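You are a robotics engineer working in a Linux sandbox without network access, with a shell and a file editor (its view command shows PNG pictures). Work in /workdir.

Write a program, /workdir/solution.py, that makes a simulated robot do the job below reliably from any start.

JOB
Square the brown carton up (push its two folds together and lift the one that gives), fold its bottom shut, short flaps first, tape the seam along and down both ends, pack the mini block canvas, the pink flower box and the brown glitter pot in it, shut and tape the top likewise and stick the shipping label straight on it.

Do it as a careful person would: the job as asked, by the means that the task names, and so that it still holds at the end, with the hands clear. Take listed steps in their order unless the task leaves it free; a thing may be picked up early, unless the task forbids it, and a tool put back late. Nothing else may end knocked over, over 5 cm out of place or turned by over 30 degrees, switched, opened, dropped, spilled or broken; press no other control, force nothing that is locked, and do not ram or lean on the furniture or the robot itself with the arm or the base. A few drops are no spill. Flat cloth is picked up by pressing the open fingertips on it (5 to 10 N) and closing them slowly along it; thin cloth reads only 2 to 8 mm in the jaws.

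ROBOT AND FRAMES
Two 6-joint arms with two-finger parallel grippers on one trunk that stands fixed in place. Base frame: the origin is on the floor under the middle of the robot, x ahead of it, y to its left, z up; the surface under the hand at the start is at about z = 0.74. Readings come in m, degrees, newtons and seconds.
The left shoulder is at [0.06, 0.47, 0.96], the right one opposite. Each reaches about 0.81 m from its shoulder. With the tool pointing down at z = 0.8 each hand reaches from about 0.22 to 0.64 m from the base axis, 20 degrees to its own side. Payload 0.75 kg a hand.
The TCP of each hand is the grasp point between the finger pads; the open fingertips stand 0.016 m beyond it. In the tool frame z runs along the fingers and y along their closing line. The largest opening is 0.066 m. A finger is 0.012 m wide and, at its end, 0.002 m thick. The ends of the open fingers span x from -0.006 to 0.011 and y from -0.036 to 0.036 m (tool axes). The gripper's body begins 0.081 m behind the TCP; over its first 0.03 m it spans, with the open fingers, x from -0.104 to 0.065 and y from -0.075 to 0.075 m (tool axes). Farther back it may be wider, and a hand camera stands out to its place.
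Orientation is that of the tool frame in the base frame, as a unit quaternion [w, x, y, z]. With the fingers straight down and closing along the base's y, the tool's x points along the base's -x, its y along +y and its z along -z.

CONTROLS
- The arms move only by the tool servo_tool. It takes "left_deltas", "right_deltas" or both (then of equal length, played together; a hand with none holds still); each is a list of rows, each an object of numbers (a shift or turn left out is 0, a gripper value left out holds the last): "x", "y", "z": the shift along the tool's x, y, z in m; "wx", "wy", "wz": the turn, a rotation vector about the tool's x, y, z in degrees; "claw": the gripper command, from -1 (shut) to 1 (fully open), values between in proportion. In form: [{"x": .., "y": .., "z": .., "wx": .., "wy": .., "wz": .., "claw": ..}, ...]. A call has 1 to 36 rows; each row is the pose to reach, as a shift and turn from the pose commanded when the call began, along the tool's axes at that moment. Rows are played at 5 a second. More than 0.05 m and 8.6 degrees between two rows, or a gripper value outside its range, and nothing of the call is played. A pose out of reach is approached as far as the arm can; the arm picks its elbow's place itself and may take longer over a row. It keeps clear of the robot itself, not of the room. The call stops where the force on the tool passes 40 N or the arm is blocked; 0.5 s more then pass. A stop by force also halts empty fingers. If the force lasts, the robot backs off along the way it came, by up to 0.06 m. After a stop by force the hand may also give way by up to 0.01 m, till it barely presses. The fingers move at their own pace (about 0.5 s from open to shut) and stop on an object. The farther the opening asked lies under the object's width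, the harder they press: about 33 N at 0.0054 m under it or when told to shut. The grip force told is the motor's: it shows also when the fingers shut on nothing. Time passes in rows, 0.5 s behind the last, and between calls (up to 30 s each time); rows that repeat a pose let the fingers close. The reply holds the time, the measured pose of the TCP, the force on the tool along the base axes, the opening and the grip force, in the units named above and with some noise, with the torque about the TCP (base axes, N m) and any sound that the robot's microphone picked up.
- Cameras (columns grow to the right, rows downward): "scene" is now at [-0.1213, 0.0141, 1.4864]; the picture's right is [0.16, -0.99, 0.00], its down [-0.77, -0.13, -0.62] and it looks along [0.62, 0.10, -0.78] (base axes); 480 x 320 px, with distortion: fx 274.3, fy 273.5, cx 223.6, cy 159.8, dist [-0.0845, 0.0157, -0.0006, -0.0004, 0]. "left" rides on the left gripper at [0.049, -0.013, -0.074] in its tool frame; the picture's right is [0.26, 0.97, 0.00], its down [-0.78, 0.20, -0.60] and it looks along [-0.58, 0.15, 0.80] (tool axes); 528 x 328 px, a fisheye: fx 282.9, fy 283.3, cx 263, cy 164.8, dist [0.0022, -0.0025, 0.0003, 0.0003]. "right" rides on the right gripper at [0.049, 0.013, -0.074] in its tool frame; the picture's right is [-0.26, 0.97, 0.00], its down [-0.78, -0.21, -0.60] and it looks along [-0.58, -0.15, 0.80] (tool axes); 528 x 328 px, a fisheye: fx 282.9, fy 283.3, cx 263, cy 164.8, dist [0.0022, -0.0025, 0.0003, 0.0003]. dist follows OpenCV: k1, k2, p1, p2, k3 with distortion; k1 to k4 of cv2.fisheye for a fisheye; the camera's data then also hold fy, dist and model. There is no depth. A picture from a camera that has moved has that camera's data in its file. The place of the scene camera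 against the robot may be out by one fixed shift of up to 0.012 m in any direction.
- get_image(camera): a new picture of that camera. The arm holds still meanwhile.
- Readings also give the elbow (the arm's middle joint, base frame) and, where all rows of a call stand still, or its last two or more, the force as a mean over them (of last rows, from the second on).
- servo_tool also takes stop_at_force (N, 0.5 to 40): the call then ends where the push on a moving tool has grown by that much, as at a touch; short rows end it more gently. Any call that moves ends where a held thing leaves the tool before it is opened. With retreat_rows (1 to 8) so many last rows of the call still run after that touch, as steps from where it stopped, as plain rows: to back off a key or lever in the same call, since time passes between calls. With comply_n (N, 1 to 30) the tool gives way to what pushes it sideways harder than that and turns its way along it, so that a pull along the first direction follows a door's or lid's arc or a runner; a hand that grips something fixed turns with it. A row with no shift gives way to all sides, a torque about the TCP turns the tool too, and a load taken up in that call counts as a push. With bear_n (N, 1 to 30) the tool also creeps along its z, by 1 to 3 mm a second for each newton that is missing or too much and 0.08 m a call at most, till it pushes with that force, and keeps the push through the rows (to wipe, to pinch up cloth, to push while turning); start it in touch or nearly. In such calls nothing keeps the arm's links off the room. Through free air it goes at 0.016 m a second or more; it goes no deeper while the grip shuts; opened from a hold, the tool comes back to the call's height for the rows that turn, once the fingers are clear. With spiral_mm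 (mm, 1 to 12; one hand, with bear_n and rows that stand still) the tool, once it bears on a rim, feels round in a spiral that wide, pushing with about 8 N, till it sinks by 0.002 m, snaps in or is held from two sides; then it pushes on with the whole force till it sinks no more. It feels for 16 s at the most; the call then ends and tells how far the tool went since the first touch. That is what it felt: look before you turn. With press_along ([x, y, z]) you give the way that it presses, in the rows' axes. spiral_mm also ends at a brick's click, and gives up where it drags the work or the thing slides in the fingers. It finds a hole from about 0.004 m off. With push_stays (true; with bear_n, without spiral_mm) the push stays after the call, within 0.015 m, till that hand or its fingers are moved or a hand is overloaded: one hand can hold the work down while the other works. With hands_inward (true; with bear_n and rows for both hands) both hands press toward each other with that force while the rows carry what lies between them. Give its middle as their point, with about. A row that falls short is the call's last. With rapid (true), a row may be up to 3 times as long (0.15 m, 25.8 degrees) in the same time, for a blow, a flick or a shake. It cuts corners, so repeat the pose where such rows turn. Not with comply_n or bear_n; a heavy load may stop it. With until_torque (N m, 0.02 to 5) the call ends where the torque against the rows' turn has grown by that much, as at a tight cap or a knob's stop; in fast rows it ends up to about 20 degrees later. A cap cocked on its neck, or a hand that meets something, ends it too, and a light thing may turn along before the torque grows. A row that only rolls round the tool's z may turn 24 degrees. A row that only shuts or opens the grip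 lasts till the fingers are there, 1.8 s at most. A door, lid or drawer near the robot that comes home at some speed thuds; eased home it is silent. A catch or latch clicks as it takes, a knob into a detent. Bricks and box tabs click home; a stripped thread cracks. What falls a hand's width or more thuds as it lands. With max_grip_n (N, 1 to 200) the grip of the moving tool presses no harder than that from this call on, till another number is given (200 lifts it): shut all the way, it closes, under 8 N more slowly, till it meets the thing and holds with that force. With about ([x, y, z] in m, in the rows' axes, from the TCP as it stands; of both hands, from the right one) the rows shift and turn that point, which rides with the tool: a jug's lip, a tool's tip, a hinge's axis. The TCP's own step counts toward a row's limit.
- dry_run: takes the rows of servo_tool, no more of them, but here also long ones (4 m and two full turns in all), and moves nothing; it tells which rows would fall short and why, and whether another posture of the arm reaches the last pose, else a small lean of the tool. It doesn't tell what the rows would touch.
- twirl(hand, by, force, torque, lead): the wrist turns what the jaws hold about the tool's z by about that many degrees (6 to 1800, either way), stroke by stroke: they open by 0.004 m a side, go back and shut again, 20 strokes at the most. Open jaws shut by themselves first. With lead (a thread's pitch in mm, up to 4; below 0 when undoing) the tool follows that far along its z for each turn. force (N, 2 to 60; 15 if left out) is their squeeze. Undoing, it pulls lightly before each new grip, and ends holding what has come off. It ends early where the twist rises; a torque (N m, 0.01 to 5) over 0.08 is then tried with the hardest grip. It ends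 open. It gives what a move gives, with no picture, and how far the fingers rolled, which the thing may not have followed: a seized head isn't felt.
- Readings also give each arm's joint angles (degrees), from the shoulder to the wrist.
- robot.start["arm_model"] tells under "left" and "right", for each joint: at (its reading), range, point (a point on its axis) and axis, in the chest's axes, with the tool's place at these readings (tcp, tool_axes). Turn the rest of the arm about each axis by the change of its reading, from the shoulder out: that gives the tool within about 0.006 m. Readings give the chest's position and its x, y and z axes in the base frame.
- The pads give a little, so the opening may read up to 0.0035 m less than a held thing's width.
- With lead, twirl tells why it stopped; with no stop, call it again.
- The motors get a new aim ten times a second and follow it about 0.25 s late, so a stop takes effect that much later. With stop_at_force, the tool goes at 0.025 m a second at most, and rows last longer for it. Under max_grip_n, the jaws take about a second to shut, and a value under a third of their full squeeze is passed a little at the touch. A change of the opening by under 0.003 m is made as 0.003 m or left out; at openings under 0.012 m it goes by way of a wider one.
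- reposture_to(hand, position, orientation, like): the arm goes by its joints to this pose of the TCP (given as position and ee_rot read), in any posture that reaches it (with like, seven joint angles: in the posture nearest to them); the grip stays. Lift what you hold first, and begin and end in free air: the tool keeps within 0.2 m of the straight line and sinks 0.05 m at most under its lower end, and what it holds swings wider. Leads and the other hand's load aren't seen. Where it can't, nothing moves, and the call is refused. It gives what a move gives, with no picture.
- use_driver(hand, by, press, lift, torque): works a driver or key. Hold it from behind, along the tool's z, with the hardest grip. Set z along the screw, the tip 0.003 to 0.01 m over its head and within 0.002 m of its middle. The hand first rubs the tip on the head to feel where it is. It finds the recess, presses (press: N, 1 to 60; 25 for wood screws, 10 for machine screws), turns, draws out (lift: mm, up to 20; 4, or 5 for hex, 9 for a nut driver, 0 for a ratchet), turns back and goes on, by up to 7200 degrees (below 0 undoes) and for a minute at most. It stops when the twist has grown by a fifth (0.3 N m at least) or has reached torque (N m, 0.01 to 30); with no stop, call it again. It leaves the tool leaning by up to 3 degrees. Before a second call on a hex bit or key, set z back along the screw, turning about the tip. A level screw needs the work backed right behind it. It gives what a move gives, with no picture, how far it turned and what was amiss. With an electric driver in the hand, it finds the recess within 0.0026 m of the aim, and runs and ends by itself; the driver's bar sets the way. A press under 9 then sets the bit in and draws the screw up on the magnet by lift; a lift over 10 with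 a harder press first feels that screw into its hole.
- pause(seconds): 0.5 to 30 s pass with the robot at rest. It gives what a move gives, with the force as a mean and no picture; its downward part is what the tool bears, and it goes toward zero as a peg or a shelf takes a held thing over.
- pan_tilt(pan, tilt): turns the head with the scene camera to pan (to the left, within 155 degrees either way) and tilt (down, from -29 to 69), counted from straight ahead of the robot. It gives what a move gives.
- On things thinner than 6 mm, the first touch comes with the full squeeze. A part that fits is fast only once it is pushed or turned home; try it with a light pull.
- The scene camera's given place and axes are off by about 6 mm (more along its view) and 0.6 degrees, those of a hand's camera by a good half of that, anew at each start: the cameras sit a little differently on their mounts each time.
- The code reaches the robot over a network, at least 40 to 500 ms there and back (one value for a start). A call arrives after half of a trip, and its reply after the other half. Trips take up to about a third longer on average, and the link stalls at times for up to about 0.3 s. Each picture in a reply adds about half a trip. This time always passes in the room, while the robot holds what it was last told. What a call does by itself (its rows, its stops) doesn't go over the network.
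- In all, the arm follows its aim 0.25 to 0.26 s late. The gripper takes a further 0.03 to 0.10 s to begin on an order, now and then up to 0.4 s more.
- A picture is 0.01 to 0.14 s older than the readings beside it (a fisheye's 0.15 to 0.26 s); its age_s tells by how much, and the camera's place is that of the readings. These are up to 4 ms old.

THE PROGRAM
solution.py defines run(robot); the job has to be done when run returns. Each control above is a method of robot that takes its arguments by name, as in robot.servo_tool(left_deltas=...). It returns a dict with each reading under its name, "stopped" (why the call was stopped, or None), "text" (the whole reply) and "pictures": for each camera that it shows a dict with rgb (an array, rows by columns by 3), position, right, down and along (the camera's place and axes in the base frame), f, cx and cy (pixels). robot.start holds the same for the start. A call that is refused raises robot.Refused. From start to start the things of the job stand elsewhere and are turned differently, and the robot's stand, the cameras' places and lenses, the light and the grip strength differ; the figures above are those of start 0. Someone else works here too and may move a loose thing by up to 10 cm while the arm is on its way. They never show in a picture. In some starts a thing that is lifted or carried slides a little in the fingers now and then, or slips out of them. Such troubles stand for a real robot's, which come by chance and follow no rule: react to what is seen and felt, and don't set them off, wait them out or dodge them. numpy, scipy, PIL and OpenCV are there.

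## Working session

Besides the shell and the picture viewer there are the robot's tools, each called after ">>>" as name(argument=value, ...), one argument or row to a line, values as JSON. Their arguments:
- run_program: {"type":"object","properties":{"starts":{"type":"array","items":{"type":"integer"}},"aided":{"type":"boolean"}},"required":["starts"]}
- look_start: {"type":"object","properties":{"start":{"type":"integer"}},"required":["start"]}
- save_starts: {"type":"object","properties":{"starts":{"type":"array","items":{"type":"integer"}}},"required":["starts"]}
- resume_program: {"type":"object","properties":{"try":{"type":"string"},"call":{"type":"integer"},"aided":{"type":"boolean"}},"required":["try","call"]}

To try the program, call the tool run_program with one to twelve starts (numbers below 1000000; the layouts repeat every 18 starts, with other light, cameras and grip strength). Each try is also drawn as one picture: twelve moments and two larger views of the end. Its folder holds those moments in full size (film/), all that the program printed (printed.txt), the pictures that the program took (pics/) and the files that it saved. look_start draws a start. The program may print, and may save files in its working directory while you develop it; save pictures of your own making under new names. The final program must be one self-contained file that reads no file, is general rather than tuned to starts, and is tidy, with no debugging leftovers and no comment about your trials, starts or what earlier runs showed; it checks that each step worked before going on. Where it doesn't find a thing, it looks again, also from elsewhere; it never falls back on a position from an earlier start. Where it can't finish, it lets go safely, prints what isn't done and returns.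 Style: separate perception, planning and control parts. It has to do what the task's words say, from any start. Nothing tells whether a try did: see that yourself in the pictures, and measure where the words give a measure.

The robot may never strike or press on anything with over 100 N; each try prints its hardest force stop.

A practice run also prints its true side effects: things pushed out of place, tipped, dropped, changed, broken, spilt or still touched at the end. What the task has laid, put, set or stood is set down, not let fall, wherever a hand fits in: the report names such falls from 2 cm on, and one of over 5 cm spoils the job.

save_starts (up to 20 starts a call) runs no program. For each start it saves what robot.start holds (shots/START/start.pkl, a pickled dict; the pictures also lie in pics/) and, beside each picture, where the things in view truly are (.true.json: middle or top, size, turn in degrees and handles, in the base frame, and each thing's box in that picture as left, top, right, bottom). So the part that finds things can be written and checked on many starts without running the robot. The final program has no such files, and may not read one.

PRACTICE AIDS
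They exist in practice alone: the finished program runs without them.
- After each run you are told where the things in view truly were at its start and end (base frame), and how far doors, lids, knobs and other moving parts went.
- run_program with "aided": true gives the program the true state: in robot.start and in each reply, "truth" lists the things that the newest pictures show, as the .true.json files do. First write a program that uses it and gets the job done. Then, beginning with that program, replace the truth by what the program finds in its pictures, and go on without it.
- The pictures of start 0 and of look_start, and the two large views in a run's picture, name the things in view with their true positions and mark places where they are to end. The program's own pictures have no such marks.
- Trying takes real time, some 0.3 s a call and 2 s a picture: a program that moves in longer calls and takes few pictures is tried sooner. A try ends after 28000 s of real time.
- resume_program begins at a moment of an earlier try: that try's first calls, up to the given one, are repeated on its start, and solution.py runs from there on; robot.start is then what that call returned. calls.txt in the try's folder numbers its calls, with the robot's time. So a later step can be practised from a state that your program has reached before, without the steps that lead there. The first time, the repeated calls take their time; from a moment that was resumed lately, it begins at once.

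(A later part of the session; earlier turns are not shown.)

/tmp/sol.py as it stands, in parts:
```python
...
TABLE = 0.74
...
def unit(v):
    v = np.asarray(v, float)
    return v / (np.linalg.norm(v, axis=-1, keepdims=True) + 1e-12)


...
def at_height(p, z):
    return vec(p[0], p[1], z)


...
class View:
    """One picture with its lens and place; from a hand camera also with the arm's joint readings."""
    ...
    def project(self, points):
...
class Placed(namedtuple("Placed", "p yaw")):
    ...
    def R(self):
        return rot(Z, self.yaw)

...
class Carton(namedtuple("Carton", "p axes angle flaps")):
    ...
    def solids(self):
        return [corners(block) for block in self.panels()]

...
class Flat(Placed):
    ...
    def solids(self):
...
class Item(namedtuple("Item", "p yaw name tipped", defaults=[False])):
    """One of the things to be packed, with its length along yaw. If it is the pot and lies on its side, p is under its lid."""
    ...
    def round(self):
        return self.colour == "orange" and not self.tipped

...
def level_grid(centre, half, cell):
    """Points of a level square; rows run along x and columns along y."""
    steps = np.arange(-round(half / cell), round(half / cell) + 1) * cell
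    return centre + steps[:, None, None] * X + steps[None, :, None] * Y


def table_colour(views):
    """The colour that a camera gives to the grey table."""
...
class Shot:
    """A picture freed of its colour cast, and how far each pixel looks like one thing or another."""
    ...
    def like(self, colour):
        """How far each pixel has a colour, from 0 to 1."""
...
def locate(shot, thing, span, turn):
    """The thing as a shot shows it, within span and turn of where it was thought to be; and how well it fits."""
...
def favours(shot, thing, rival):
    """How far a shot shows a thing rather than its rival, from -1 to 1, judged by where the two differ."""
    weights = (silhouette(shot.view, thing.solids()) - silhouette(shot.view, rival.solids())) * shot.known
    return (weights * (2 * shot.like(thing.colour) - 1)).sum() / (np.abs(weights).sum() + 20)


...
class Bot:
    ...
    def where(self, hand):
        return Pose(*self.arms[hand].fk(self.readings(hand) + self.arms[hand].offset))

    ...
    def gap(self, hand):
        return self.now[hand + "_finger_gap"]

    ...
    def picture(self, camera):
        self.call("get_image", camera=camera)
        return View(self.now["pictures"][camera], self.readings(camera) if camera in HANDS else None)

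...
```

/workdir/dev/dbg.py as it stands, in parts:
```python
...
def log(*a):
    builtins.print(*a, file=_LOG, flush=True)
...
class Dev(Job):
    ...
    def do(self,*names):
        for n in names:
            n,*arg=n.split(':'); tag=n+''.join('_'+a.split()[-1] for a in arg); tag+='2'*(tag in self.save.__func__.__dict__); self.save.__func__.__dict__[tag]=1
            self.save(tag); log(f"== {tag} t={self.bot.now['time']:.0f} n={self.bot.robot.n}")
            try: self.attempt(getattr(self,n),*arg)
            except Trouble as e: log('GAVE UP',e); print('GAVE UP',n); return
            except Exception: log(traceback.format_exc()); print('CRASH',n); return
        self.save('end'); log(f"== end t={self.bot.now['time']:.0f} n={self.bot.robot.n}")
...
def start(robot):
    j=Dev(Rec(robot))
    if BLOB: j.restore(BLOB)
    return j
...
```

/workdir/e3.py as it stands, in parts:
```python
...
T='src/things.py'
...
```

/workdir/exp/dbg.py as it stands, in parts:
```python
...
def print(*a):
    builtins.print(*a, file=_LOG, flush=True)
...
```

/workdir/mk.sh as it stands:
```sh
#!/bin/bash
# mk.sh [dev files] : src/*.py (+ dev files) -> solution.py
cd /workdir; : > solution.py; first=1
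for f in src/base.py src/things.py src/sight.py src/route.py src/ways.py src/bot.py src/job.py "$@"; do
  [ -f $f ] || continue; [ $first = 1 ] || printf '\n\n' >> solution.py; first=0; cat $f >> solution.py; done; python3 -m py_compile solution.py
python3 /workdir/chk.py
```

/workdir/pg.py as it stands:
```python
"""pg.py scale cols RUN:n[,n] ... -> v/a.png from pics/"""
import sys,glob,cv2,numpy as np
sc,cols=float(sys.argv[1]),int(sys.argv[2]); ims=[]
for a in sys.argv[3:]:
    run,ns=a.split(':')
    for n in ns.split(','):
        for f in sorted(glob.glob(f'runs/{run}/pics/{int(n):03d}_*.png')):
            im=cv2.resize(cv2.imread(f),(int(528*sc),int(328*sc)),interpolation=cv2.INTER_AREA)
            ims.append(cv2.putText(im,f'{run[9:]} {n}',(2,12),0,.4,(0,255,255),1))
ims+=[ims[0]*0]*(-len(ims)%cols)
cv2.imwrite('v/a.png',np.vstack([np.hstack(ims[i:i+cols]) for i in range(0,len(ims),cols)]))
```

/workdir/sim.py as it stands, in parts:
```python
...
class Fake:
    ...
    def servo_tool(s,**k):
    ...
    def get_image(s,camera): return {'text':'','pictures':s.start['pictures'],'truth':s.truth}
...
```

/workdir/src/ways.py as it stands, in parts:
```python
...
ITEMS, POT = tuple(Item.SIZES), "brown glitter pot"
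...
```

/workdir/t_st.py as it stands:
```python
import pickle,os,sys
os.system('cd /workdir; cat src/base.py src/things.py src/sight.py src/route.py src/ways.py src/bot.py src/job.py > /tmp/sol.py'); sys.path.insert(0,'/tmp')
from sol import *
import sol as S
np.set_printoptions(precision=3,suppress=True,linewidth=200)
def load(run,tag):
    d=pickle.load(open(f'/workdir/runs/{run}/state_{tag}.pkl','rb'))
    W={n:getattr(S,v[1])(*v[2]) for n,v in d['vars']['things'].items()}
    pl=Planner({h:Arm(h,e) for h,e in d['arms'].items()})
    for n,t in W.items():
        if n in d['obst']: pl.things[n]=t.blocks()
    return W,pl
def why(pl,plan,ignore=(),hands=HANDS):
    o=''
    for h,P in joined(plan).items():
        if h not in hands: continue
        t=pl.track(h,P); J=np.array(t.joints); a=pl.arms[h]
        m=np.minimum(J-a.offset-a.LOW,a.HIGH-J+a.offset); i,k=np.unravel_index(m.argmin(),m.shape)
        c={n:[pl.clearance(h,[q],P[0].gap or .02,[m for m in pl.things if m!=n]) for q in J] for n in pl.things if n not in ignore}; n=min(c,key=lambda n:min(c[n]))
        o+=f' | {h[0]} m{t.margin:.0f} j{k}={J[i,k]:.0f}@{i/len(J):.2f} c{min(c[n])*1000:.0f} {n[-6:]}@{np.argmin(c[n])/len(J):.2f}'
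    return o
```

```bash
cd /workdir && python3 pg.py 0.9 3 148_start238:506,518,527,536,547,553 && ls runs/148_start238 runs/148_start238/film
```

```text
runs/148_start238:
calls.txt
film
film.png
pics
printed.txt
solution.py

runs/148_start238/film:
00_0s.png
01_494s.png
02_735s.png
03_796s.png
04_955s.png
05_1022s.png
06_1090s.png
07_1160s.png
08_1238s.png
09_1247s.png
10_1276s.png
11_1305s.png
```

View /workdir/v/a.png

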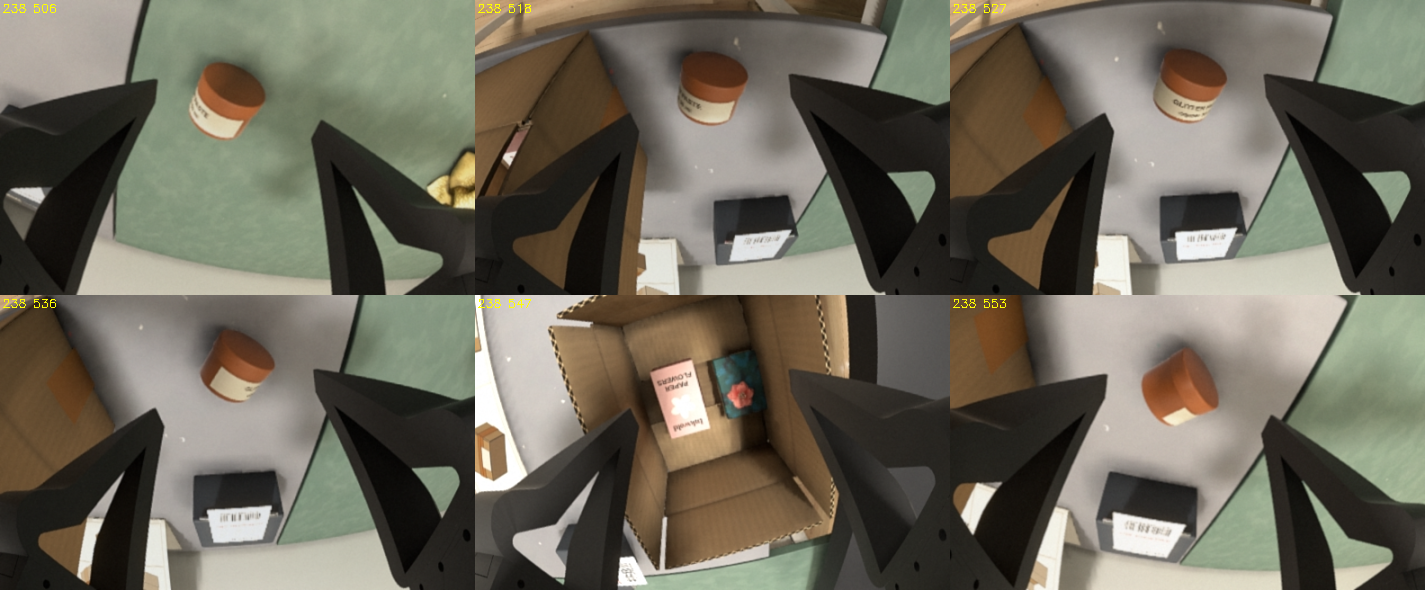

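```bash
cd /workdir && cat > t_238.py <<'E'
from t_st import *
import json,glob,time
def shot(run,n,tab=None):
    f=glob.glob(f'runs/{run}/pics/{n:03d}_*.png')[0]; d=json.load(open(f[:-3]+'json')); d['rgb']=cv2.imread(f)[...,::-1].copy()
    v=View(d,None); return Shot(v,table_colour([v]) if tab is None else tab)
run='148_start238'
for n,uv in ((506,(260,95)),(518,(268,80)),(527,(275,78)),(536,(275,65)),(553,(265,90))):
    s=shot(run,n,None if n!=506 else table_colour([shot(run,553).view]))
    v=s.view
    g=level_grid(at_height(v.p,TABLE+.033),.3,.002).reshape(-1,3); p=g[np.linalg.norm(v.project(g)-uv,axis=1).argmin()]
    pot=Item(at_height(p,TABLE),0,POT)
    up,ly=(locate(s,pot._replace(tipped=t),.035,90) for t in (False,True))
    d=unit(p-v.p)
    print(n,p,'view from vertical',round(math.degrees(math.acos(-d[2]))),'up',up[0].p,round(up[1],2),'lying',ly[0].p,round(ly[0].yaw),round(ly[1],2),'fav',round(favours(s,ly[0],up[0]),2))
E
python3 t_238.py; ls runs/148_start238/pics | grep png | awk -F_ '$1<=140' | tr '\n' ' '
```

```text
506 [0.42  0.268 0.773] view from vertical 31 up [0.431 0.27  0.74 ] 0.57 lying [0.429 0.271 0.74 ] 8 0.83 fav 0.78
518 [0.323 0.016 0.773] view from vertical 32 up [0.321 0.017 0.74 ] 0.61 lying [0.33  0.015 0.74 ] -10 0.8 fav 0.79
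527 [0.338 0.062 0.773] view from vertical 32 up [0.333 0.062 0.74 ] 0.6 lying [0.344 0.06  0.74 ] -18 0.81 fav 0.84
536 [0.358 0.086 0.773] view from vertical 30 up [0.37  0.075 0.74 ] 0.74 lying [0.377 0.076 0.74 ] 25 0.81 fav -0.13
553 [0.384 0.071 0.773] view from vertical 29 up [0.4   0.069 0.74 ] 0.76 lying [0.402 0.066 0.74 ] 19 0.84 fav 0.02
000_left.png 000_right.png 000_scene.png 005_scene.png 006_scene.png 007_scene.png 009_right.png 012_right.png 016_right.png 018_right.png 021_right.png 023_right.png 026_right.png 028_right.png 033_left.png 036_left.png 038_left.png 042_left.png 044_left.png 047_left.png 049_left.png 052_left.png 056_scene.png 057_scene.png 058_scene.png 059_scene.png 060_scene.png 061_scene.png 062_scene.png 063_scene.png 064_scene.png 066_left.png 079_scene.png 081_left.png 090_scene.png 092_left.png 101_scene.png 103_left.png 111_scene.png 113_left.png 121_scene.png 122_scene.png 124_scene.png 129_scene.png 130_scene.png 131_scene.png 132_scene.png 133_scene.png 134_scene.png 135_scene.png 137_left.png 
```

```bash
cd /workdir && ls runs/148_start238/pics | grep png | awk -F_ '$1>135 && $1<=200' | tr '\n' ' '; python3 pg.py 0.7 4 148_start238:64,66,79,81,90,92,103,113,121,135,137,504
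```

```text
137_left.png 149_scene.png 151_scene.png 156_scene.png 157_scene.png 158_scene.png 159_scene.png 160_scene.png 161_scene.png 164_scene.png 185_scene.png 194_scene.png 195_scene.png 196_scene.png 
```

View /workdir/v/a.png

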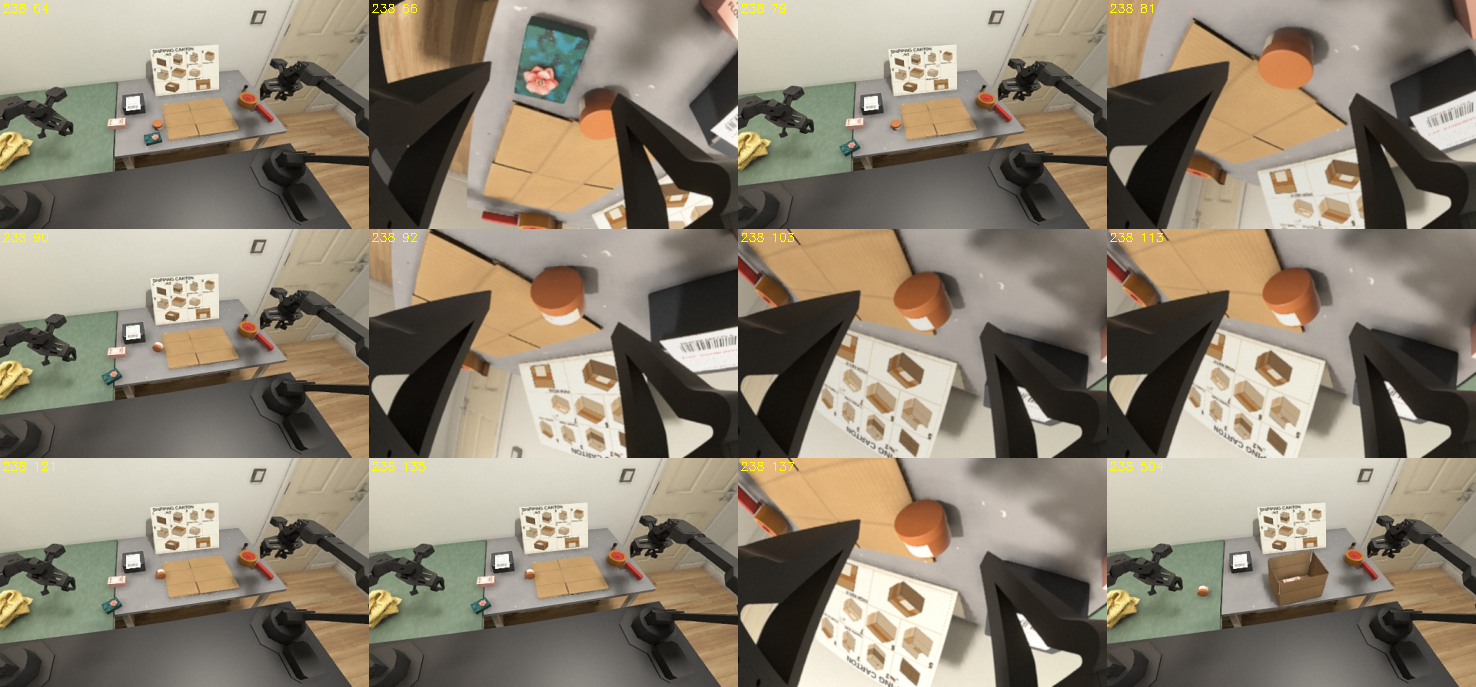

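```bash
cd /workdir && cat > t_238.py <<'E'
from t_st import *
import json,glob,time
def view(run,n):
    f=glob.glob(f'runs/{run}/pics/{n:03d}_*.png')[0]; d=json.load(open(f[:-3]+'json')); d['rgb']=cv2.imread(f)[...,::-1].copy()
    return View(d,None)
run='148_start238'
tab=table_colour([view(run,n) for n in (33,36,38,42,44,47,49,52)])
ims=[]
for n,uv in ((81,(255,90)),(92,(268,85))):
    v=view(run,n); s=Shot(v,tab)
    g=level_grid(at_height(v.p,TABLE+.033),.3,.002).reshape(-1,3); p=g[np.linalg.norm(v.project(g)-uv,axis=1).argmin()]
    pot=Item(at_height(p,TABLE),0,POT)
    up,ly=(locate(s,pot._replace(tipped=t),.035,90) for t in (False,True))
    d=unit(p-v.p)
    print(n,v.p,v.R,p,'view from vertical',round(math.degrees(math.acos(-d[2]))),'up',up[0].p,round(up[1],2),'lying',ly[0].p,round(ly[0].yaw),round(ly[1],2),'fav',round(favours(s,ly[0],up[0]),2))
    K=4
    for im in (v.rgb[...,::-1].copy(),np.dstack([(s.like('orange')*255).astype(np.uint8)]*3)):
        im=cv2.resize(im,None,fx=K,fy=K,interpolation=cv2.INTER_CUBIC)
        for so in up[0].solids(): cv2.polylines(im,[cv2.convexHull(((v.project(so)+.5)*K).astype(np.int32))],1,(0,255,0),1)
        ims.append(im[uv[1]*K-280:uv[1]*K+240,uv[0]*K-200:uv[0]*K+240])
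cv2.imwrite('v/a.png',cv2.resize(np.hstack(ims),None,fx=.75,fy=.75))
E
python3 t_238.py; sed -n '/^def moving/,/^$/p' src/ways.py; sed -n '/^def moving/,/^def /p' src/ways.py | tail -n +2 | head -40; sed -n 76,92p runs/148_start238/calls.txt; cat dev/dbg.py; cat dev/x_carry.py
```

```text
81 [0.368 0.065 0.909] [[ 0.652  0.481  0.586]
 [ 0.74  -0.233 -0.631]
 [-0.167  0.845 -0.508]] [ 0.45  -0.045  0.773] view from vertical 45 up [ 0.453 -0.049  0.74 ] 0.9 lying [ 0.454 -0.054  0.74 ] -55 0.88 fav -0.77
92 [0.389 0.086 0.879] [[ 0.662  0.37   0.651]
 [ 0.717 -0.06  -0.695]
 [-0.218  0.927 -0.305]] [ 0.491 -0.036  0.773] view from vertical 56 up [ 0.497 -0.041  0.74 ] 0.84 lying [ 0.501 -0.045  0.74 ] -41 0.91 fav 0.59
def moving(planner, hand, item, places):
    """How best to move an item to one of the places (cost, point, yaw): its worth, the item there and the grasp."""
    def plan(goal, *how):
        return picking(hand, item, *how) + carrying(hand, item, goal, *how)

    """How best to move an item to one of the places (cost, point, yaw): its worth, the item there and the grasp."""
    def plan(goal, *how):
        return picking(hand, item, *how) + carrying(hand, item, goal, *how)

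    others = planner.blocks(ignore=("table", "platform", item.name))
    grasps = [(cost + 1 - planner.worth(picking(hand, item, *how), (item.name,)), *how) for cost, *how in grasp_options(item)]
    options = []
    for cost, turn, *how in sorted(grasps)[:4]:
        for extra, p, yaw in places:
            goal = item._replace(p=p, yaw=yaw - turn)
            room = nearness(goal.blocks(), others)
            if room > 0.01:
                options.append((cost + extra + max(0.0, 0.03 - room) * 20, goal, turn, *how))
    if not options:
        raise Trouble(f"there is no room to put the {item.name}")
    return planner.best(options, plan, (item.name,))


def relays(planner, item):
76 125.7 s get_image
77 127.2 s servo_tool
78 128.8 s servo_tool
79 132.8 s servo_tool
80 134.6 s servo_tool
81 136.0 s servo_tool
82 139.2 s servo_tool
83 139.3 s get_image
84 142.9 s servo_tool
85 143.0 s get_image
86 144.7 s servo_tool
87 146.3 s servo_tool
88 148.5 s servo_tool
89 149.9 s servo_tool
90 151.3 s servo_tool
91 154.8 s servo_tool
92 154.9 s get_image
import pickle, builtins, time, traceback, base64, zlib
np.set_printoptions(precision=3, suppress=True, linewidth=220)
_LOG = open("log.txt", "w")
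def log(*a):
    builtins.print(*a, file=_LOG, flush=True)
class Parts:
    def __init__(self): self.k = 0; self.f = open("rec.00", "wb")
    def write(self, b): self.f.write(b)
    def flush(self):
        self.f.flush()
        if self.f.tell() > 35e6: self.k += 1; self.f.close(); self.f = open(f"rec.{self.k:02d}", "wb")
class Rec:
    """wraps the robot, records all replies"""
    def __init__(self, robot):
        self.r = robot; self.start = robot.start; self.Refused = robot.Refused
        self.f = Parts(); self.n = 0; self.T = {t['name']: t for t in robot.start.get('truth') or []}; self.last={}
        pickle.dump(("start", {}, robot.start), self.f)
    def __getattr__(self, name):
        fn = getattr(self.r, name)
        def call(**k):
            out = fn(**k); self.n += 1
            if name=='get_image': self.last={t['name']: t for t in out.get('truth') or []}
            self.T.update({t['name']: t for t in out.get('truth') or []})
            o = dict(out)
            if name != 'get_image': o.pop('pictures', None)
            pickle.dump((name, {a: v for a, v in k.items() if 'deltas' not in a}, o), self.f); self.f.flush()
            if out.get('stopped') or 'out of reach' in out['text']: log('   !! call', self.n, 'STOP', (out.get('stopped') or 'short')[:110])
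            return out
        return call
    def note(self, *a):
        pickle.dump(("note", {}, a), self.f); self.f.flush()
def st(b, tag="", hands=HANDS):
    s = f"   [{tag}] t={b.now['time']:.0f} n={b.robot.n}"
    for h in hands:
        p, R = b.where(h)[:2]; a = b.aim(h)
        s += f" | {h[0]} {p} e{np.round((p-a[0])*1000)} r{angle_between(R,a[1]):.1f} F{np.round(b.now[h+'_ft_force'])} g{b.gap(h)}"
    log(s, b.heard)
LOCAL={'':(0,-.08175,0),' back wall':(0,.08175,0),' left wall':(.11175,0,0),' right wall':(-.11175,0,0)}
PIV={}
for e,u in (('bottom',-1),('top',1)):
    PIV.update({f' front {e} flap':(0,-.08175,u*.0555),f' back {e} flap':(0,.08175,u*.0555),f' left {e} flap':(.11175,0,u*.052),f' right {e} flap':(-.11175,0,u*.052)})
def truebox(T):
    A,B=[],[]; s=''
    for n,t in sorted(T.items()):
        k=n.replace('brown carton','')
        if k in LOCAL: A.append(LOCAL[k]); B.append(t['centre'])
        if k in PIV and 'pivot' in t: A.append(PIV[k]); B.append(t['pivot'])
        if 'now' in t and abs(t['now'])>6: s+=f" {''.join(w[0] if w!='bottom' else 'B' for w in k.split())}={t['now']:.0f}"
    if len(A)<3: return None,None,s
    A,B=np.array(A),np.array(B)
    M=Rotation.align_vectors(B-B.mean(0),A-A.mean(0))[0].as_matrix()
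    return B.mean(0)-M@A.mean(0),M,s
def against(T,name,a):
    t=T.get({GUN:'red tape gun',LEAFLET:'carton leaflet'}.get(name,name)); s=''
    if isinstance(a,Carton):
        c,M,s=truebox(T)
        if c is None: return s
        yaw=bearing(M[:,0]); s=f' tilt{angle_between(rot(Z,wrap(a.yaw-yaw))@M,a.axes):.0f}'+s
    elif not t: return ''
    elif isinstance(a,Flat): c,yaw=np.array(t['centre'])+.08*heading(t['yaw']),t['yaw']+180; c[2]=TABLE
    else:
        c,yaw=np.array(t['centre']),t['yaw']+(0 if name==GUN else 90)
        if name in ITEMS: c[2]=t['foot_top_z'][0]
        if name==LEAFLET: c=at_height(c-heading(yaw)*.0965,TABLE)
    return f" err{np.round((a.p-c)*1000)} {0 if getattr(a,'round',0) else wrap(a.yaw-yaw,180):.0f}"+s
_locate=locate
def locate(shot,thing,*a,**k):
    out=_locate(shot,thing,*a,**k); locate.last=(thing,out,shot.view.fisheye); return out
_lf=locate_fallen
def locate_fallen(shot,thing,*a):
    out=_lf(shot,thing,*a); locate.last=(thing,out,True); out[0].tipped and log('   TIPPED'); return out
_ld=locate_dropped
def locate_dropped(shot,thing,*a):
    out=_ld(shot,thing,*a); locate.last=(thing,out,shot.view.fisheye); out[0].tipped and log('   TIPPED'); return out
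_best_hug=best_hug
def best_hug(pl,c,up,site):
    t0=time.time(); v,a=_best_hug(pl,c,up,site); log('   hug',up,f'suit{suitability(pl,a[0],site):.1f}',round(v,2),a[0].p[:2],round(a[0].yaw),a[1:],f'{time.time()-t0:.0f}s'); return v,a
_taped=taped
def taped(*a):
    v=_taped(*a); log('   tape',np.round(v*100).astype(int)); return v
_area=area_inside
def area_inside(sh,c,col):
    a=_area(sh,c,col); log('   inside',col,round(a*1e4)); return a
_off=off_seam
def off_seam(*a):
    off_seam.last=_off(*a); return off_seam.last
class Dev(Job):
    loud=False; probe=False
    def spot(self,name,shot,*a,**k):
        out=super().spot(name,shot,*a,**k); old,(t,sc),fe=locate.last; self.bot.robot.note('spot',name,type(old).__name__,tuple(old),tuple(t),sc)
        log(f"   see n={self.bot.robot.n} {name[-6:]}{'*' if fe else ''} {t.p[:2]} {t.yaw:.0f} s{sc:.2f}"+against(self.bot.robot.last,name,t)+('' if out else ' MISS'))
        return out
    def true_held(self):
        P=self.bot.where('right'); g=self.bot.robot.last.get('red tape gun')
        if not g: return None
        c=P.R.T@(g['centre']-P.p); d=P.R.T@(np.array(g['centre'])-g['handles'][0])
        return Gun(c,tool(0,math.degrees(math.atan2(d[2],-d[0]))).T)
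    def look_at_gun(self,*a):
        ok=super().look_at_gun(); a=self.true_held()
        if a: self.bot.robot.note('held',tuple(a),tuple(self.bot.where('right'))[:2])
        log('   gun slip',np.round(self.slip*(1000,1,1)),round(self.drift*1000),a and f"true lean {math.degrees(math.atan2(a.R[2,0],-a.R[0,0]))-35:.0f} {np.round((a.R.T@a.p+Gun.GRIP)*1000)}"); return ok
    def sure(self,*a):
        v=super().sure(*a); log(f'   sure {v:.2f}',truebox(self.bot.robot.last)[2]); return v
    def recognise(self,*c):
        super().recognise(*c); t=self.carton; log(f"   recognised n={self.bot.robot.n} {getattr(t,'up','flat')} {t.p[:2]} {t.yaw:.0f} a{getattr(t,'angle',0):.0f}"+against(self.bot.robot.last,CARTON,t)); return t
    def recover(self):
        import sys; e=sys.exc_info()[1]; isinstance(e,Trouble) or log(traceback.format_exc()); log(f'TROUBLE n={self.bot.robot.n} t={self.bot.now["time"]:.0f}',e); print('trouble:',str(e)[:60]); super().recover(); log(f'   recovered n={self.bot.robot.n}')
    def roll(self,places,*a):
        h=super().roll(places,*a); P=self.bot.where('right'); c=self.carton; r=P.p+P.R@Gun.held(*self.slip,self.pry).at(Gun.ROLLER)-c.at(0,0,LID); e=places[-1]
        log('   roll',np.round(e,3),'->',np.round(vec(r@c.along,r@np.cross(c.along,Z),r[2])*1000),np.round(self.bot.now['right_ft_force']),f"g{self.bot.gap('right')*1e4-218:.0f}p{self.pry:.0f}{'k%.0f'%(self.slack*1e3) if self.slack else ''}"*int(e[0]>.12),h.replace('heard: ',' '))
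        if self.bot.robot.T:
            if e[1:4]==(-.018,77,6) or (len(e)>3 and e[3]==-5 and (len(places)>1 or e[1]==-.052)) or 'snap' in h: tp(self)
        self.e=e
        return h
    def steer(self):
        d=self.drift; super().steer(); self.bot.robot.note('seam',self.e,tuple(self.carton),self.slip,self.drift,self.pry)
        log(f"   roll steer -> [n{off_seam.last*1e3:.0f} d{self.drift*1e3:.0f}] []")
        if self.bot.robot.T: tp(self)
    def feel_table(self,h,p):
        v=super().feel_table(h,p); log('   lift',h,round(v*1000,1)); return v
    def follow(self,plan,**k):
        for i,l in enumerate(plan):
            super().follow([l],**k)
            if self.loud: st(self.bot,f'leg{i}',list(l.ways))
    def choose(self,options,make,ignore=()):
        options=list(options)
        t0=time.time(); v,a=self.planner.best(options,make,ignore); log('   choose',round(v,2),[x.p[:2].tolist()+[round(x.yaw)] if hasattr(x,'yaw') else x for x in a],f'{time.time()-t0:.0f}s')
        return super().choose([(0,*a)],make,ignore)
    def make_room(self):
        if BLOB and getattr(self,'roomy',0): return
        super().make_room(); self.roomy=1; self.save('open')
    def peek(self,tag='',cam='scene'):
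        self.bot.picture(cam); c,M,s=truebox(self.bot.robot.last); log('   peek',tag,c,s)
    def save(self,tag):
        d={k:v for k,v in vars(self).items() if k not in('bot','planner') and not callable(v)}
        def enc(v): return {k:enc(x) for k,x in v.items()} if isinstance(v,dict) else [enc(x) for x in v] if isinstance(v,list) else ('@',type(v).__name__,tuple(v)) if hasattr(v,'_fields') else v
        pickle.dump(dict(n=self.bot.robot.n+BASE,vars=enc(d),obst=list(self.planner.things),arms={h:np.r_[a.offset,a.shoulder-Arm(h).shoulder,a.mount] for h,a in self.bot.arms.items()}),open(f'state_{tag}.pkl','wb'))
    def restore(self,blob):
        S=pickle.loads(zlib.decompress(base64.b64decode(blob)))
        def dec(v): return {k:dec(x) for k,x in v.items()} if isinstance(v,dict) else [dec(x) for x in v] if isinstance(v,list) else globals()[v[1]](*v[2]) if isinstance(v,tuple) and v and isinstance(v[0],str) and v[0]=='@' else v
        vars(self).update(dec(S['vars'])); self.bot.arms.update({h:Arm(h,e) for h,e in S['arms'].items()})
        for n,t in self.things.items():
            if n in S['obst']: self.note(n,t)
    def do(self,*names):
        for n in names:
            n,*arg=n.split(':'); tag=n+''.join('_'+a.split()[-1] for a in arg); tag+='2'*(tag in self.save.__func__.__dict__); self.save.__func__.__dict__[tag]=1
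            self.save(tag); log(f"== {tag} t={self.bot.now['time']:.0f} n={self.bot.robot.n}")
            try: self.attempt(getattr(self,n),*arg)
            except Trouble as e: log('GAVE UP',e); print('GAVE UP',n); return
            except Exception: log(traceback.format_exc()); print('CRASH',n); return
        self.save('end'); log(f"== end t={self.bot.now['time']:.0f} n={self.bot.robot.n}")
BASE=0; BLOB=None
def start(robot):
    j=Dev(Rec(robot))
    if BLOB: j.restore(BLOB)
    return j
ALL=['look_round','square','turn_up:bottom','fold_short_flaps','fold_long_flaps','tape','turn_up:top']+['pack:'+n for n in ITEMS]+['fold_short_flaps','fold_long_flaps','tape','take_label','stick_label']
def tp(j,tag=''):
    j.bot.picture('scene'); T=j.bot.robot.T; c,M,s=truebox(j.bot.robot.last); g=T['red tape gun']; P=j.bot.where('right')
    G=Gun.held(*j.slip,j.pry).placed(P.p,P.R); d=np.array(g['centre'])-g['handles'][0]; d0=G.R@vec(.087,.0184,0)
    R=rot(unit(np.cross(d0,d)),math.degrees(math.acos(min(1,unit(d0)@unit(d)))))@G.R
    r=np.array(g['centre'])+R@Gun.ROLLER-c; a=M[:,0]
    j.bot.robot.note('tp',c,M,r)
    log('   TP',tag,'box',np.round(c*1000),f'yaw{bearing(a):.1f} up{np.round(M[:2,2]*57)} roller',np.round(vec(r@a,r@np.cross(a,Z),r[2]-LID)*1000),f'tilt{math.degrees(math.asin(-R[2,0])):.0f} |d|{np.linalg.norm(d)*1000:.0f}',' '.join(w for w in s.split() if 'tf' in w),j.bot.listen())
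def sq(j,tag=''):
    j.bot.picture('scene'); T=j.bot.robot.last; w=T.get('brown carton back wall'); r=T.get('brown carton'); o=''
    for h in HANDS:
        o+=f" | {h[0]} e{np.round((j.bot.where(h).p-j.bot.aim(h).p)*1000)}"
    log('  SQ',tag,'a',w and round(180-w['now']),r and np.round(np.array(r['centre'])*1000),r and r['yaw'],o)
def slow(j,plan,every=2,tag=''):
    for k,l in enumerate(plan):
        n=max(map(len,l.ways.values()))
        for i in range(0,n,every):
            Job.follow(j,[Leg({h:P[i:i+every] for h,P in l.ways.items()},dict(l.pace,hold=0))],despite=SPRINGING); j.bot.picture('scene'); c,M,s=truebox(j.bot.robot.last)
            log(f'  {tag}{k}.{i}',None if c is None else f'{np.round(c*1000)} y{bearing(M[:,0]):.0f} up{np.round(M[:2,2]*57)}',s,*[f"|{h[0]} e{np.round((j.bot.where(h).p-j.bot.aim(h).p)*1000)}" for h in l.ways])
def run(robot):
    j=start(robot); j.do('look_round')
    x,y,yaw=TAPING.places[0]; c=Carton.resting(vec(x,y,0),yaw,'bottom')
    tr=j.bot.travel; out=[]
    for k in range(14):
        pace=(1.0,0.35)[k%2]
        try:
            j.take_gun(); s0=j.slip[0]
            j.bot.travel=lambda h,s,g: tr(h,s,g,pace)
            j.approach(taping(c,j.slip))
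            j.bot.travel=tr
            lost=j.bot.gap('right')<0.01
            j.look_at_gun()
            out.append(f"{'FS'[k%2]}{'LOST' if lost else round((j.slip[0]-s0)*1000)}")
            log('CARRY',k,pace,lost)
            if lost: j.recover()
            else: j.lay_gun(j.gun_home); j.park('right')
        except Trouble as e:
            j.bot.travel=tr; log('T',e); out.append('T:'+str(e)[:30]); j.recover()
            if 'nowhere' in str(e): break
    print(*out)
```

View /workdir/v/a.png

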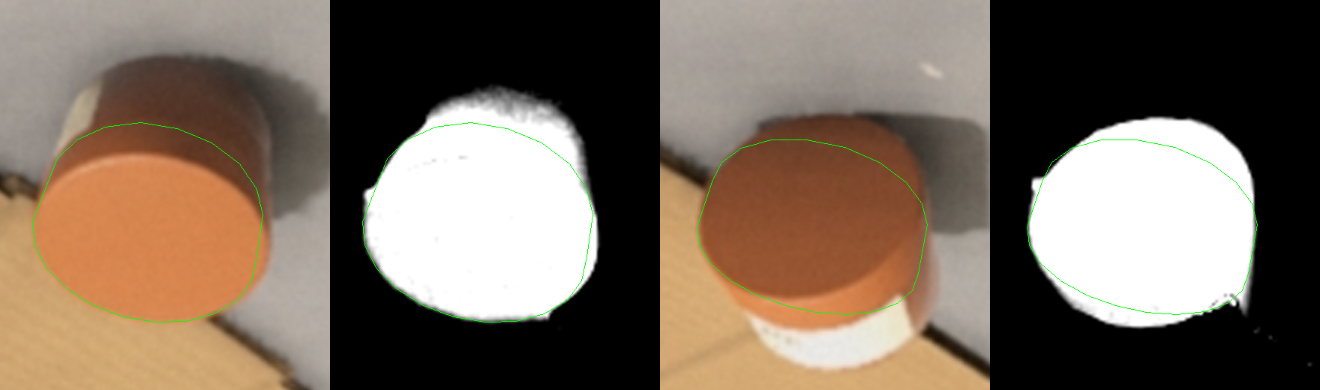

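```bash
cd /workdir && sed -n '/^def grasp_options/,/^def /p' src/ways.py; cat > dev/x_room.py <<'E'
def run(robot):
    j=start(robot); j.do('look_round')
    g=j.bot.grip
    def grip(hand,gap,*a):
        if gap==0 and len(a)==2:
            P=j.bot.where(hand); j.bot.picture(hand); T=j.bot.robot.last
            n=min((n for n in ITEMS if n in T),key=lambda n:np.linalg.norm(P.p-T[n]['centre']))
            log('  GRIP',n[-6:],'in tool',np.round(P.R.T@(T[n]['centre']-P.p)*1000),'tcp z',round((P.p[2]-TABLE)*1000),'zaxis',P.R[:,2],'yaxis',P.R[:,1])
        o=g(hand,gap,*a)
        if gap==0 and len(a)==2: j.bot.picture(hand); log('  gap',j.bot.gap(hand))
        return o
    j.bot.grip=grip
    j.do('make_room')
E
./mk.sh dev/dbg.py dev/x_room.py
```

```text
def grasp_options(item, turns=(0, 180)):
    turns = np.arange(0, 360, 30) if item.round else turns
    holds = [(0.0, 0, 0), (0.3, 8, 0), (0.3, -8, 0), (0.45, 16, 0), (0.45, -16, 0)]
    if item.name != POT:
        holds += [(0.35, 0, -0.018), (0.35, 0, 0.018)]
    return [(lean / 150 + cost, turn, lean, *hold) for turn in turns for lean in (10, 22, 35) for cost, *hold in holds]


def moving(planner, hand, item, places):
```

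>>> run_program(
  starts=[238,4,22],
  aided=true,
)

```text
start 238: the program ran to its end; ended at 142 s after 92 calls; force stops 0; side effects: none; picture: runs/149_start238/film.png
truly, at the start (base frame, m): mini block canvas middle [0.368, -0.006, 0.757], turned -172.0 degrees; brown carton inside top [0.435, -0.19, 0.823], turned -90.0 degrees; pink flower box middle [0.5, 0.171, 0.757], turned -3.0 degrees; brown glitter pot middle [0.449, -0.041, 0.76], turned 13.0 degrees; shipping label middle [0.595, 0.075, 0.815], turned -90.0 degrees; brown carton front bottom flap middle [0.389, -0.19, 0.742], turned to 0.0 degrees (shut 90.0, open 0.0); brown carton left bottom flap middle [0.393, -0.16, 0.748], turned to 0.0 degrees (shut 90.0, open 0.0); brown carton back bottom flap middle [0.389, -0.35, 0.751], turned to 0.0 degrees (shut 90.0, open 0.0); brown carton left wall middle [0.485, -0.16, 0.748], turned to 2.0 degrees (shut 90.0, open 0.0); brown carton back wall middle [0.485, -0.35, 0.751], turned to 178.0 degrees (shut 90.0, open 0.0); brown carton left top flap middle [0.577, -0.16, 0.748], turned to 0.0 degrees (shut 90.0, open 0.0); brown carton front top flap middle [0.581, -0.19, 0.742], turned to 0.0 degrees (shut 90.0, open 0.0); brown carton back top flap middle [0.581, -0.35, 0.751], turned to 0.0 degrees (shut 90.0, open 0.0); label feeder middle [0.621, 0.075, 0.777], turned -90.0 degrees; carton leaflet middle [0.809, -0.27, 0.873], turned -90.0 degrees
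truly, at the end (base frame, m): mini block canvas middle [0.348, 0.194, 0.757], turned -111.0 degrees; brown carton inside top [0.395, -0.152, 0.823], turned -93.0 degrees; pink flower box middle [0.5, 0.171, 0.757], turned -3.0 degrees; brown glitter pot middle [0.429, 0.277, 0.76], turned 53.0 degrees; shipping label middle [0.595, 0.075, 0.815], turned -90.0 degrees; brown carton right bottom flap middle [0.342, -0.339, 0.745], turned to -0.0 degrees (shut 90.0, open 0.0); brown carton back bottom flap middle [0.339, -0.309, 0.751], turned to 0.0 degrees (shut 90.0, open 0.0); brown carton right wall middle [0.434, -0.344, 0.745], turned to 2.0 degrees (shut 90.0, open 0.0); red tape gun middle [0.514, -0.611, 0.769], turned 10.0 degrees; brown carton back wall middle [0.436, -0.314, 0.751], turned to 178.0 degrees (shut 90.0, open 0.0); brown carton back top flap middle [0.532, -0.319, 0.751], turned to 0.0 degrees (shut 90.0, open 0.0); label feeder middle [0.621, 0.075, 0.777], turned -90.0 degrees
truly, parts that move: brown carton front bottom flap turns from 90 (shut) to 0 (open) degrees: 0 at the start, 0 to 0 on the way, 0 at the end; brown carton left bottom flap turns from 90 (shut) to 0 (open) degrees: 0 at the start, 0 to 0 on the way, 0 at the end; brown carton back bottom flap turns from 90 (shut) to 0 (open) degrees: 0 at the start, 0 to 0 on the way, 0 at the end; brown carton left wall turns from 90 (shut) to 0 (open) degrees: 2 at the start, 2 to 2 on the way, 2 at the end; brown carton back wall turns from 90 (shut) to 0 (open) degrees: 178 at the start, 178 to 178 on the way, 178 at the end; brown carton left top flap turns from 90 (shut) to 0 (open) degrees: 0 at the start, 0 to 0 on the way, 0 at the end; brown carton front top flap turns from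 90 (shut) to 0 (open) degrees: 0 at the start, 0 to 0 on the way, 0 at the end; brown carton back top flap turns from 90 (shut) to 0 (open) degrees: 0 at the start, 0 to 0 on the way, 0 at the end

start 4: the program ran to its end; ended at 185 s after 104 calls; force stops 0; side effects: none; picture: runs/149_start4/film.png
truly, at the start (base frame, m): brown carton middle [0.485, -0.19, 0.742], turned -90.0 degrees; mini block canvas middle [0.368, -0.006, 0.757], turned -172.0 degrees; brown carton inside top [0.435, -0.19, 0.823], turned -90.0 degrees; pink flower box middle [0.5, 0.171, 0.757], turned -3.0 degrees; brown glitter pot middle [0.449, -0.041, 0.76], turned 13.0 degrees; shipping label middle [0.595, 0.075, 0.815], turned -90.0 degrees; brown carton back bottom flap middle [0.389, -0.35, 0.751], turned to 0.0 degrees (shut 90.0, open 0.0); brown carton back wall middle [0.485, -0.35, 0.751], turned to 178.0 degrees (shut 90.0, open 0.0); brown carton front bottom flap middle [0.389, -0.19, 0.742], turned to 0.0 degrees (shut 90.0, open 0.0); brown carton left bottom flap middle [0.393, -0.16, 0.748], turned to 0.0 degrees (shut 90.0, open 0.0); brown carton left wall middle [0.485, -0.16, 0.748], turned to 2.0 degrees (shut 90.0, open 0.0); brown carton back top flap middle [0.581, -0.35, 0.751], turned to 0.0 degrees (shut 90.0, open 0.0); brown carton front top flap middle [0.581, -0.19, 0.742], turned to 0.0 degrees (shut 90.0, open 0.0); brown carton left top flap middle [0.577, -0.16, 0.748], turned to 0.0 degrees (shut 90.0, open 0.0); label feeder middle [0.621, 0.075, 0.777], turned -90.0 degrees; red tape gun middle [0.514, -0.611, 0.769], turned 10.0 degrees
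truly, at the end (base frame, m): mini block canvas middle [0.347, 0.196, 0.757], turned -111.0 degrees; brown carton inside top [0.392, -0.151, 0.823], turned -94.0 degrees; pink flower box middle [0.5, 0.171, 0.757], turned -3.0 degrees; brown glitter pot middle [0.426, 0.275, 0.76], turned 53.0 degrees; shipping label middle [0.595, 0.075, 0.815], turned -90.0 degrees; brown carton right bottom flap middle [0.337, -0.337, 0.745], turned to -0.0 degrees (shut 90.0, open 0.0); brown carton back bottom flap middle [0.335, -0.307, 0.751], turned to 0.0 degrees (shut 90.0, open 0.0); brown carton right wall middle [0.429, -0.344, 0.745], turned to 2.0 degrees (shut 90.0, open 0.0); red tape gun middle [0.514, -0.611, 0.769], turned 10.0 degrees; brown carton back wall middle [0.431, -0.313, 0.751], turned to 178.0 degrees (shut 90.0, open 0.0); brown carton right top flap middle [0.522, -0.349, 0.745], turned to -0.0 degrees (shut 90.0, open 0.0); brown carton back top flap middle [0.527, -0.32, 0.751], turned to 0.0 degrees (shut 90.0, open 0.0); label feeder middle [0.621, 0.075, 0.777], turned -90.0 degrees
truly, parts that move: brown carton back bottom flap turns from 90 (shut) to 0 (open) degrees: 0 at the start, 0 to 0 on the way, 0 at the end; brown carton back wall turns from 90 (shut) to 0 (open) degrees: 178 at the start, 178 to 178 on the way, 178 at the end; brown carton front bottom flap turns from 90 (shut) to 0 (open) degrees: 0 at the start, 0 to 0 on the way, 0 at the end; brown carton left bottom flap turns from 90 (shut) to 0 (open) degrees: 0 at the start, 0 to 0 on the way, 0 at the end; brown carton left wall turns from 90 (shut) to 0 (open) degrees: 2 at the start, 2 to 2 on the way, 2 at the end; brown carton back top flap turns from 90 (shut) to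 0 (open) degrees: 0 at the start, 0 to 0 on the way, 0 at the end; brown carton front top flap turns from 90 (shut) to 0 (open) degrees: 0 at the start, 0 to 0 on the way, 0 at the end; brown carton left top flap turns from 90 (shut) to 0 (open) degrees: 0 at the start, 0 to 0 on the way, 0 at the end

start 22: the program ran to its end; ended at 143 s after 92 calls; force stops 0; side effects: none; picture: runs/149_start22/film.png
truly, at the start (base frame, m): mini block canvas middle [0.368, -0.006, 0.757], turned -172.0 degrees; brown carton inside top [0.435, -0.19, 0.823], turned -90.0 degrees; pink flower box middle [0.5, 0.171, 0.757], turned -3.0 degrees; brown glitter pot middle [0.449, -0.041, 0.76], turned 13.0 degrees; shipping label middle [0.595, 0.075, 0.815], turned -90.0 degrees; brown carton left bottom flap middle [0.393, -0.16, 0.748], turned to 0.0 degrees (shut 90.0, open 0.0); brown carton front bottom flap middle [0.389, -0.19, 0.742], turned to 0.0 degrees (shut 90.0, open 0.0); label feeder middle [0.621, 0.075, 0.777], turned -90.0 degrees; brown carton left wall middle [0.485, -0.16, 0.748], turned to 2.0 degrees (shut 90.0, open 0.0); brown carton back bottom flap middle [0.389, -0.35, 0.751], turned to 0.0 degrees (shut 90.0, open 0.0); brown carton back wall middle [0.485, -0.35, 0.751], turned to 178.0 degrees (shut 90.0, open 0.0); brown carton left top flap middle [0.577, -0.16, 0.748], turned to 0.0 degrees (shut 90.0, open 0.0); brown carton front top flap middle [0.581, -0.19, 0.742], turned to 0.0 degrees (shut 90.0, open 0.0)
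truly, at the end (base frame, m): brown carton middle [0.444, -0.153, 0.742], turned -93.0 degrees; mini block canvas middle [0.346, 0.197, 0.757], turned -111.0 degrees; brown carton inside top [0.395, -0.151, 0.823], turned -93.0 degrees; pink flower box middle [0.5, 0.171, 0.757], turned -3.0 degrees; brown glitter pot middle [0.428, 0.279, 0.76], turned 53.0 degrees; shipping label middle [0.595, 0.075, 0.815], turned -90.0 degrees; brown carton right bottom flap middle [0.343, -0.339, 0.745], turned to -0.0 degrees (shut 90.0, open 0.0); brown carton back bottom flap middle [0.34, -0.309, 0.751], turned to 0.0 degrees (shut 90.0, open 0.0); brown carton right wall middle [0.435, -0.343, 0.745], turned to 2.0 degrees (shut 90.0, open 0.0); red tape gun middle [0.514, -0.611, 0.769], turned 10.0 degrees; brown carton back wall middle [0.437, -0.313, 0.751], turned to 178.0 degrees (shut 90.0, open 0.0); brown carton back top flap middle [0.533, -0.318, 0.751], turned to 0.0 degrees (shut 90.0, open 0.0); label feeder middle [0.621, 0.075, 0.777], turned -90.0 degrees
truly, parts that move: brown carton left bottom flap turns from 90 (shut) to 0 (open) degrees: 0 at the start, 0 to 0 on the way, 0 at the end; brown carton front bottom flap turns from 90 (shut) to 0 (open) degrees: 0 at the start, 0 to 0 on the way, 0 at the end; brown carton left wall turns from 90 (shut) to 0 (open) degrees: 2 at the start, 2 to 2 on the way, 2 at the end; brown carton back bottom flap turns from 90 (shut) to 0 (open) degrees: 0 at the start, 0 to 0 on the way, 0 at the end; brown carton back wall turns from 90 (shut) to 0 (open) degrees: 178 at the start, 178 to 178 on the way, 178 at the end; brown carton left top flap turns from 90 (shut) to 0 (open) degrees: 0 at the start, 0 to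 0 on the way, 0 at the end; brown carton front top flap turns from 90 (shut) to 0 (open) degrees: 0 at the start, 0 to 0 on the way, 0 at the end; brown carton back top flap turns from 90 (shut) to 0 (open) degrees: 0 at the start, 0 to 0 on the way, 0 at the end
```

```bash
cd /workdir && for s in 238 4 22; do echo == $s; grep -E "\*|GRIP|gap|TROU|!!" runs/149_start$s/log.txt | cut -c1-200; done; head -100 runs/148_start238/calls.txt | sed -n 60,95p | tr '\n' ';'; echo; sed -n 60,95p runs/149_start238/calls.txt | tr '\n' ';'
```

```text
== 238
   see n=55 canvas* [ 0.363 -0.   ] -82 s0.81 err[-5.  6.  0.] 0
  GRIP canvas in tool [-8.  6.  8.] tcp z 23 zaxis [ 0.017 -0.159 -0.987] yaxis [ 0.989  0.145 -0.006]
  gap 0.0524
   see n=69 er pot* [ 0.444 -0.036] 0 s0.88 err[-5.  5.  0.] 0
  GRIP er pot in tool [ 2.  2. 19.] tcp z 38 zaxis [ 0.193 -0.327 -0.925] yaxis [0.864 0.503 0.002]
  gap 0.0508
== 4
   see n=55 canvas* [ 0.363 -0.001] -82 s0.84 err[-5.  5.  0.] 0
  GRIP canvas in tool [-4.  4.  9.] tcp z 25 zaxis [ 0.023 -0.173 -0.985] yaxis [ 0.989  0.149 -0.003]
  gap 0.0518
   see n=69 er pot* [ 0.444 -0.036] 0 s0.86 err[-5.  5.  0.] 0
  GRIP er pot in tool [ 1.  0. 17.] tcp z 36 zaxis [ 0.193 -0.324 -0.926] yaxis [0.865 0.501 0.005]
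  gap 0.0511
== 22
   see n=55 canvas* [ 0.362 -0.001] -82 s0.80 err[-6.  5.  0.] 0
  GRIP canvas in tool [-3.  4. 11.] tcp z 28 zaxis [ 0.029 -0.174 -0.984] yaxis [0.99  0.144 0.004]
  gap 0.0507
   see n=69 er pot* [ 0.443 -0.037] 0 s0.86 err[-6.  4.  0.] 0
  GRIP er pot in tool [ 0.  1. 19.] tcp z 38 zaxis [ 0.191 -0.322 -0.927] yaxis [0.865 0.501 0.005]
  gap 0.0507
60 97.9 s servo_tool;61 99.7 s servo_tool;62 101.5 s servo_tool;63 102.9 s servo_tool;64 105.2 s servo_tool;65 105.3 s get_image;66 108.5 s servo_tool;67 108.7 s get_image;68 110.1 s servo_tool;69 111.8 s servo_tool;70 115.8 s servo_tool;71 117.6 s servo_tool;72 119.0 s servo_tool;73 122.3 s servo_tool;74 122.4 s get_image;75 125.6 s servo_tool;76 125.7 s get_image;77 127.2 s servo_tool;78 128.8 s servo_tool;79 132.8 s servo_tool;80 134.6 s servo_tool;81 136.0 s servo_tool;82 139.2 s servo_tool;83 139.3 s get_image;84 142.9 s servo_tool;85 143.0 s get_image;86 144.7 s servo_tool;87 146.3 s servo_tool;88 148.5 s servo_tool;89 149.9 s servo_tool;90 151.3 s servo_tool;91 154.8 s servo_tool;92 154.9 s get_image;93 158.4 s servo_tool;94 158.5 s get_image;95 160.2 s servo_tool;
60 95.2 s get_image;61 96.7 s servo_tool;62 99.6 s servo_tool;63 101.4 s servo_tool;64 102.8 s servo_tool;65 104.3 s servo_tool;66 106.6 s servo_tool;67 106.7 s get_image;68 110.0 s servo_tool;69 110.1 s get_image;70 111.6 s servo_tool;71 113.2 s servo_tool;72 113.3 s get_image;73 116.0 s servo_tool;74 116.1 s get_image;75 117.6 s servo_tool;76 120.8 s servo_tool;77 122.7 s servo_tool;78 124.3 s servo_tool;79 125.7 s servo_tool;80 127.8 s servo_tool;81 127.9 s get_image;82 131.0 s servo_tool;83 131.2 s get_image;84 133.3 s servo_tool;85 135.7 s servo_tool;86 137.7 s servo_tool;87 140.6 s servo_tool;88 140.7 s get_image;89 140.9 s get_image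;90 141.1 s get_image;91 141.3 s get_image;92 141.5 s get_image;
```

```bash
cd /workdir && cat > solution.py <<'E'
def run(robot):
    def show(tag):
        r=robot.get_image(camera='left')
        print(tag,r['left_position'],r['left_finger_gap'],[(t['centre'],t.get('size')) for t in r['truth'] if 'pot' in t['name']])
    show('at')
    for c in (0.8,0.62,0.5,0.3):
        r=robot.servo_tool(left_deltas=[{'claw':c}]*3,max_grip_n=20); show(c)
E
```

```text
(no output)
```

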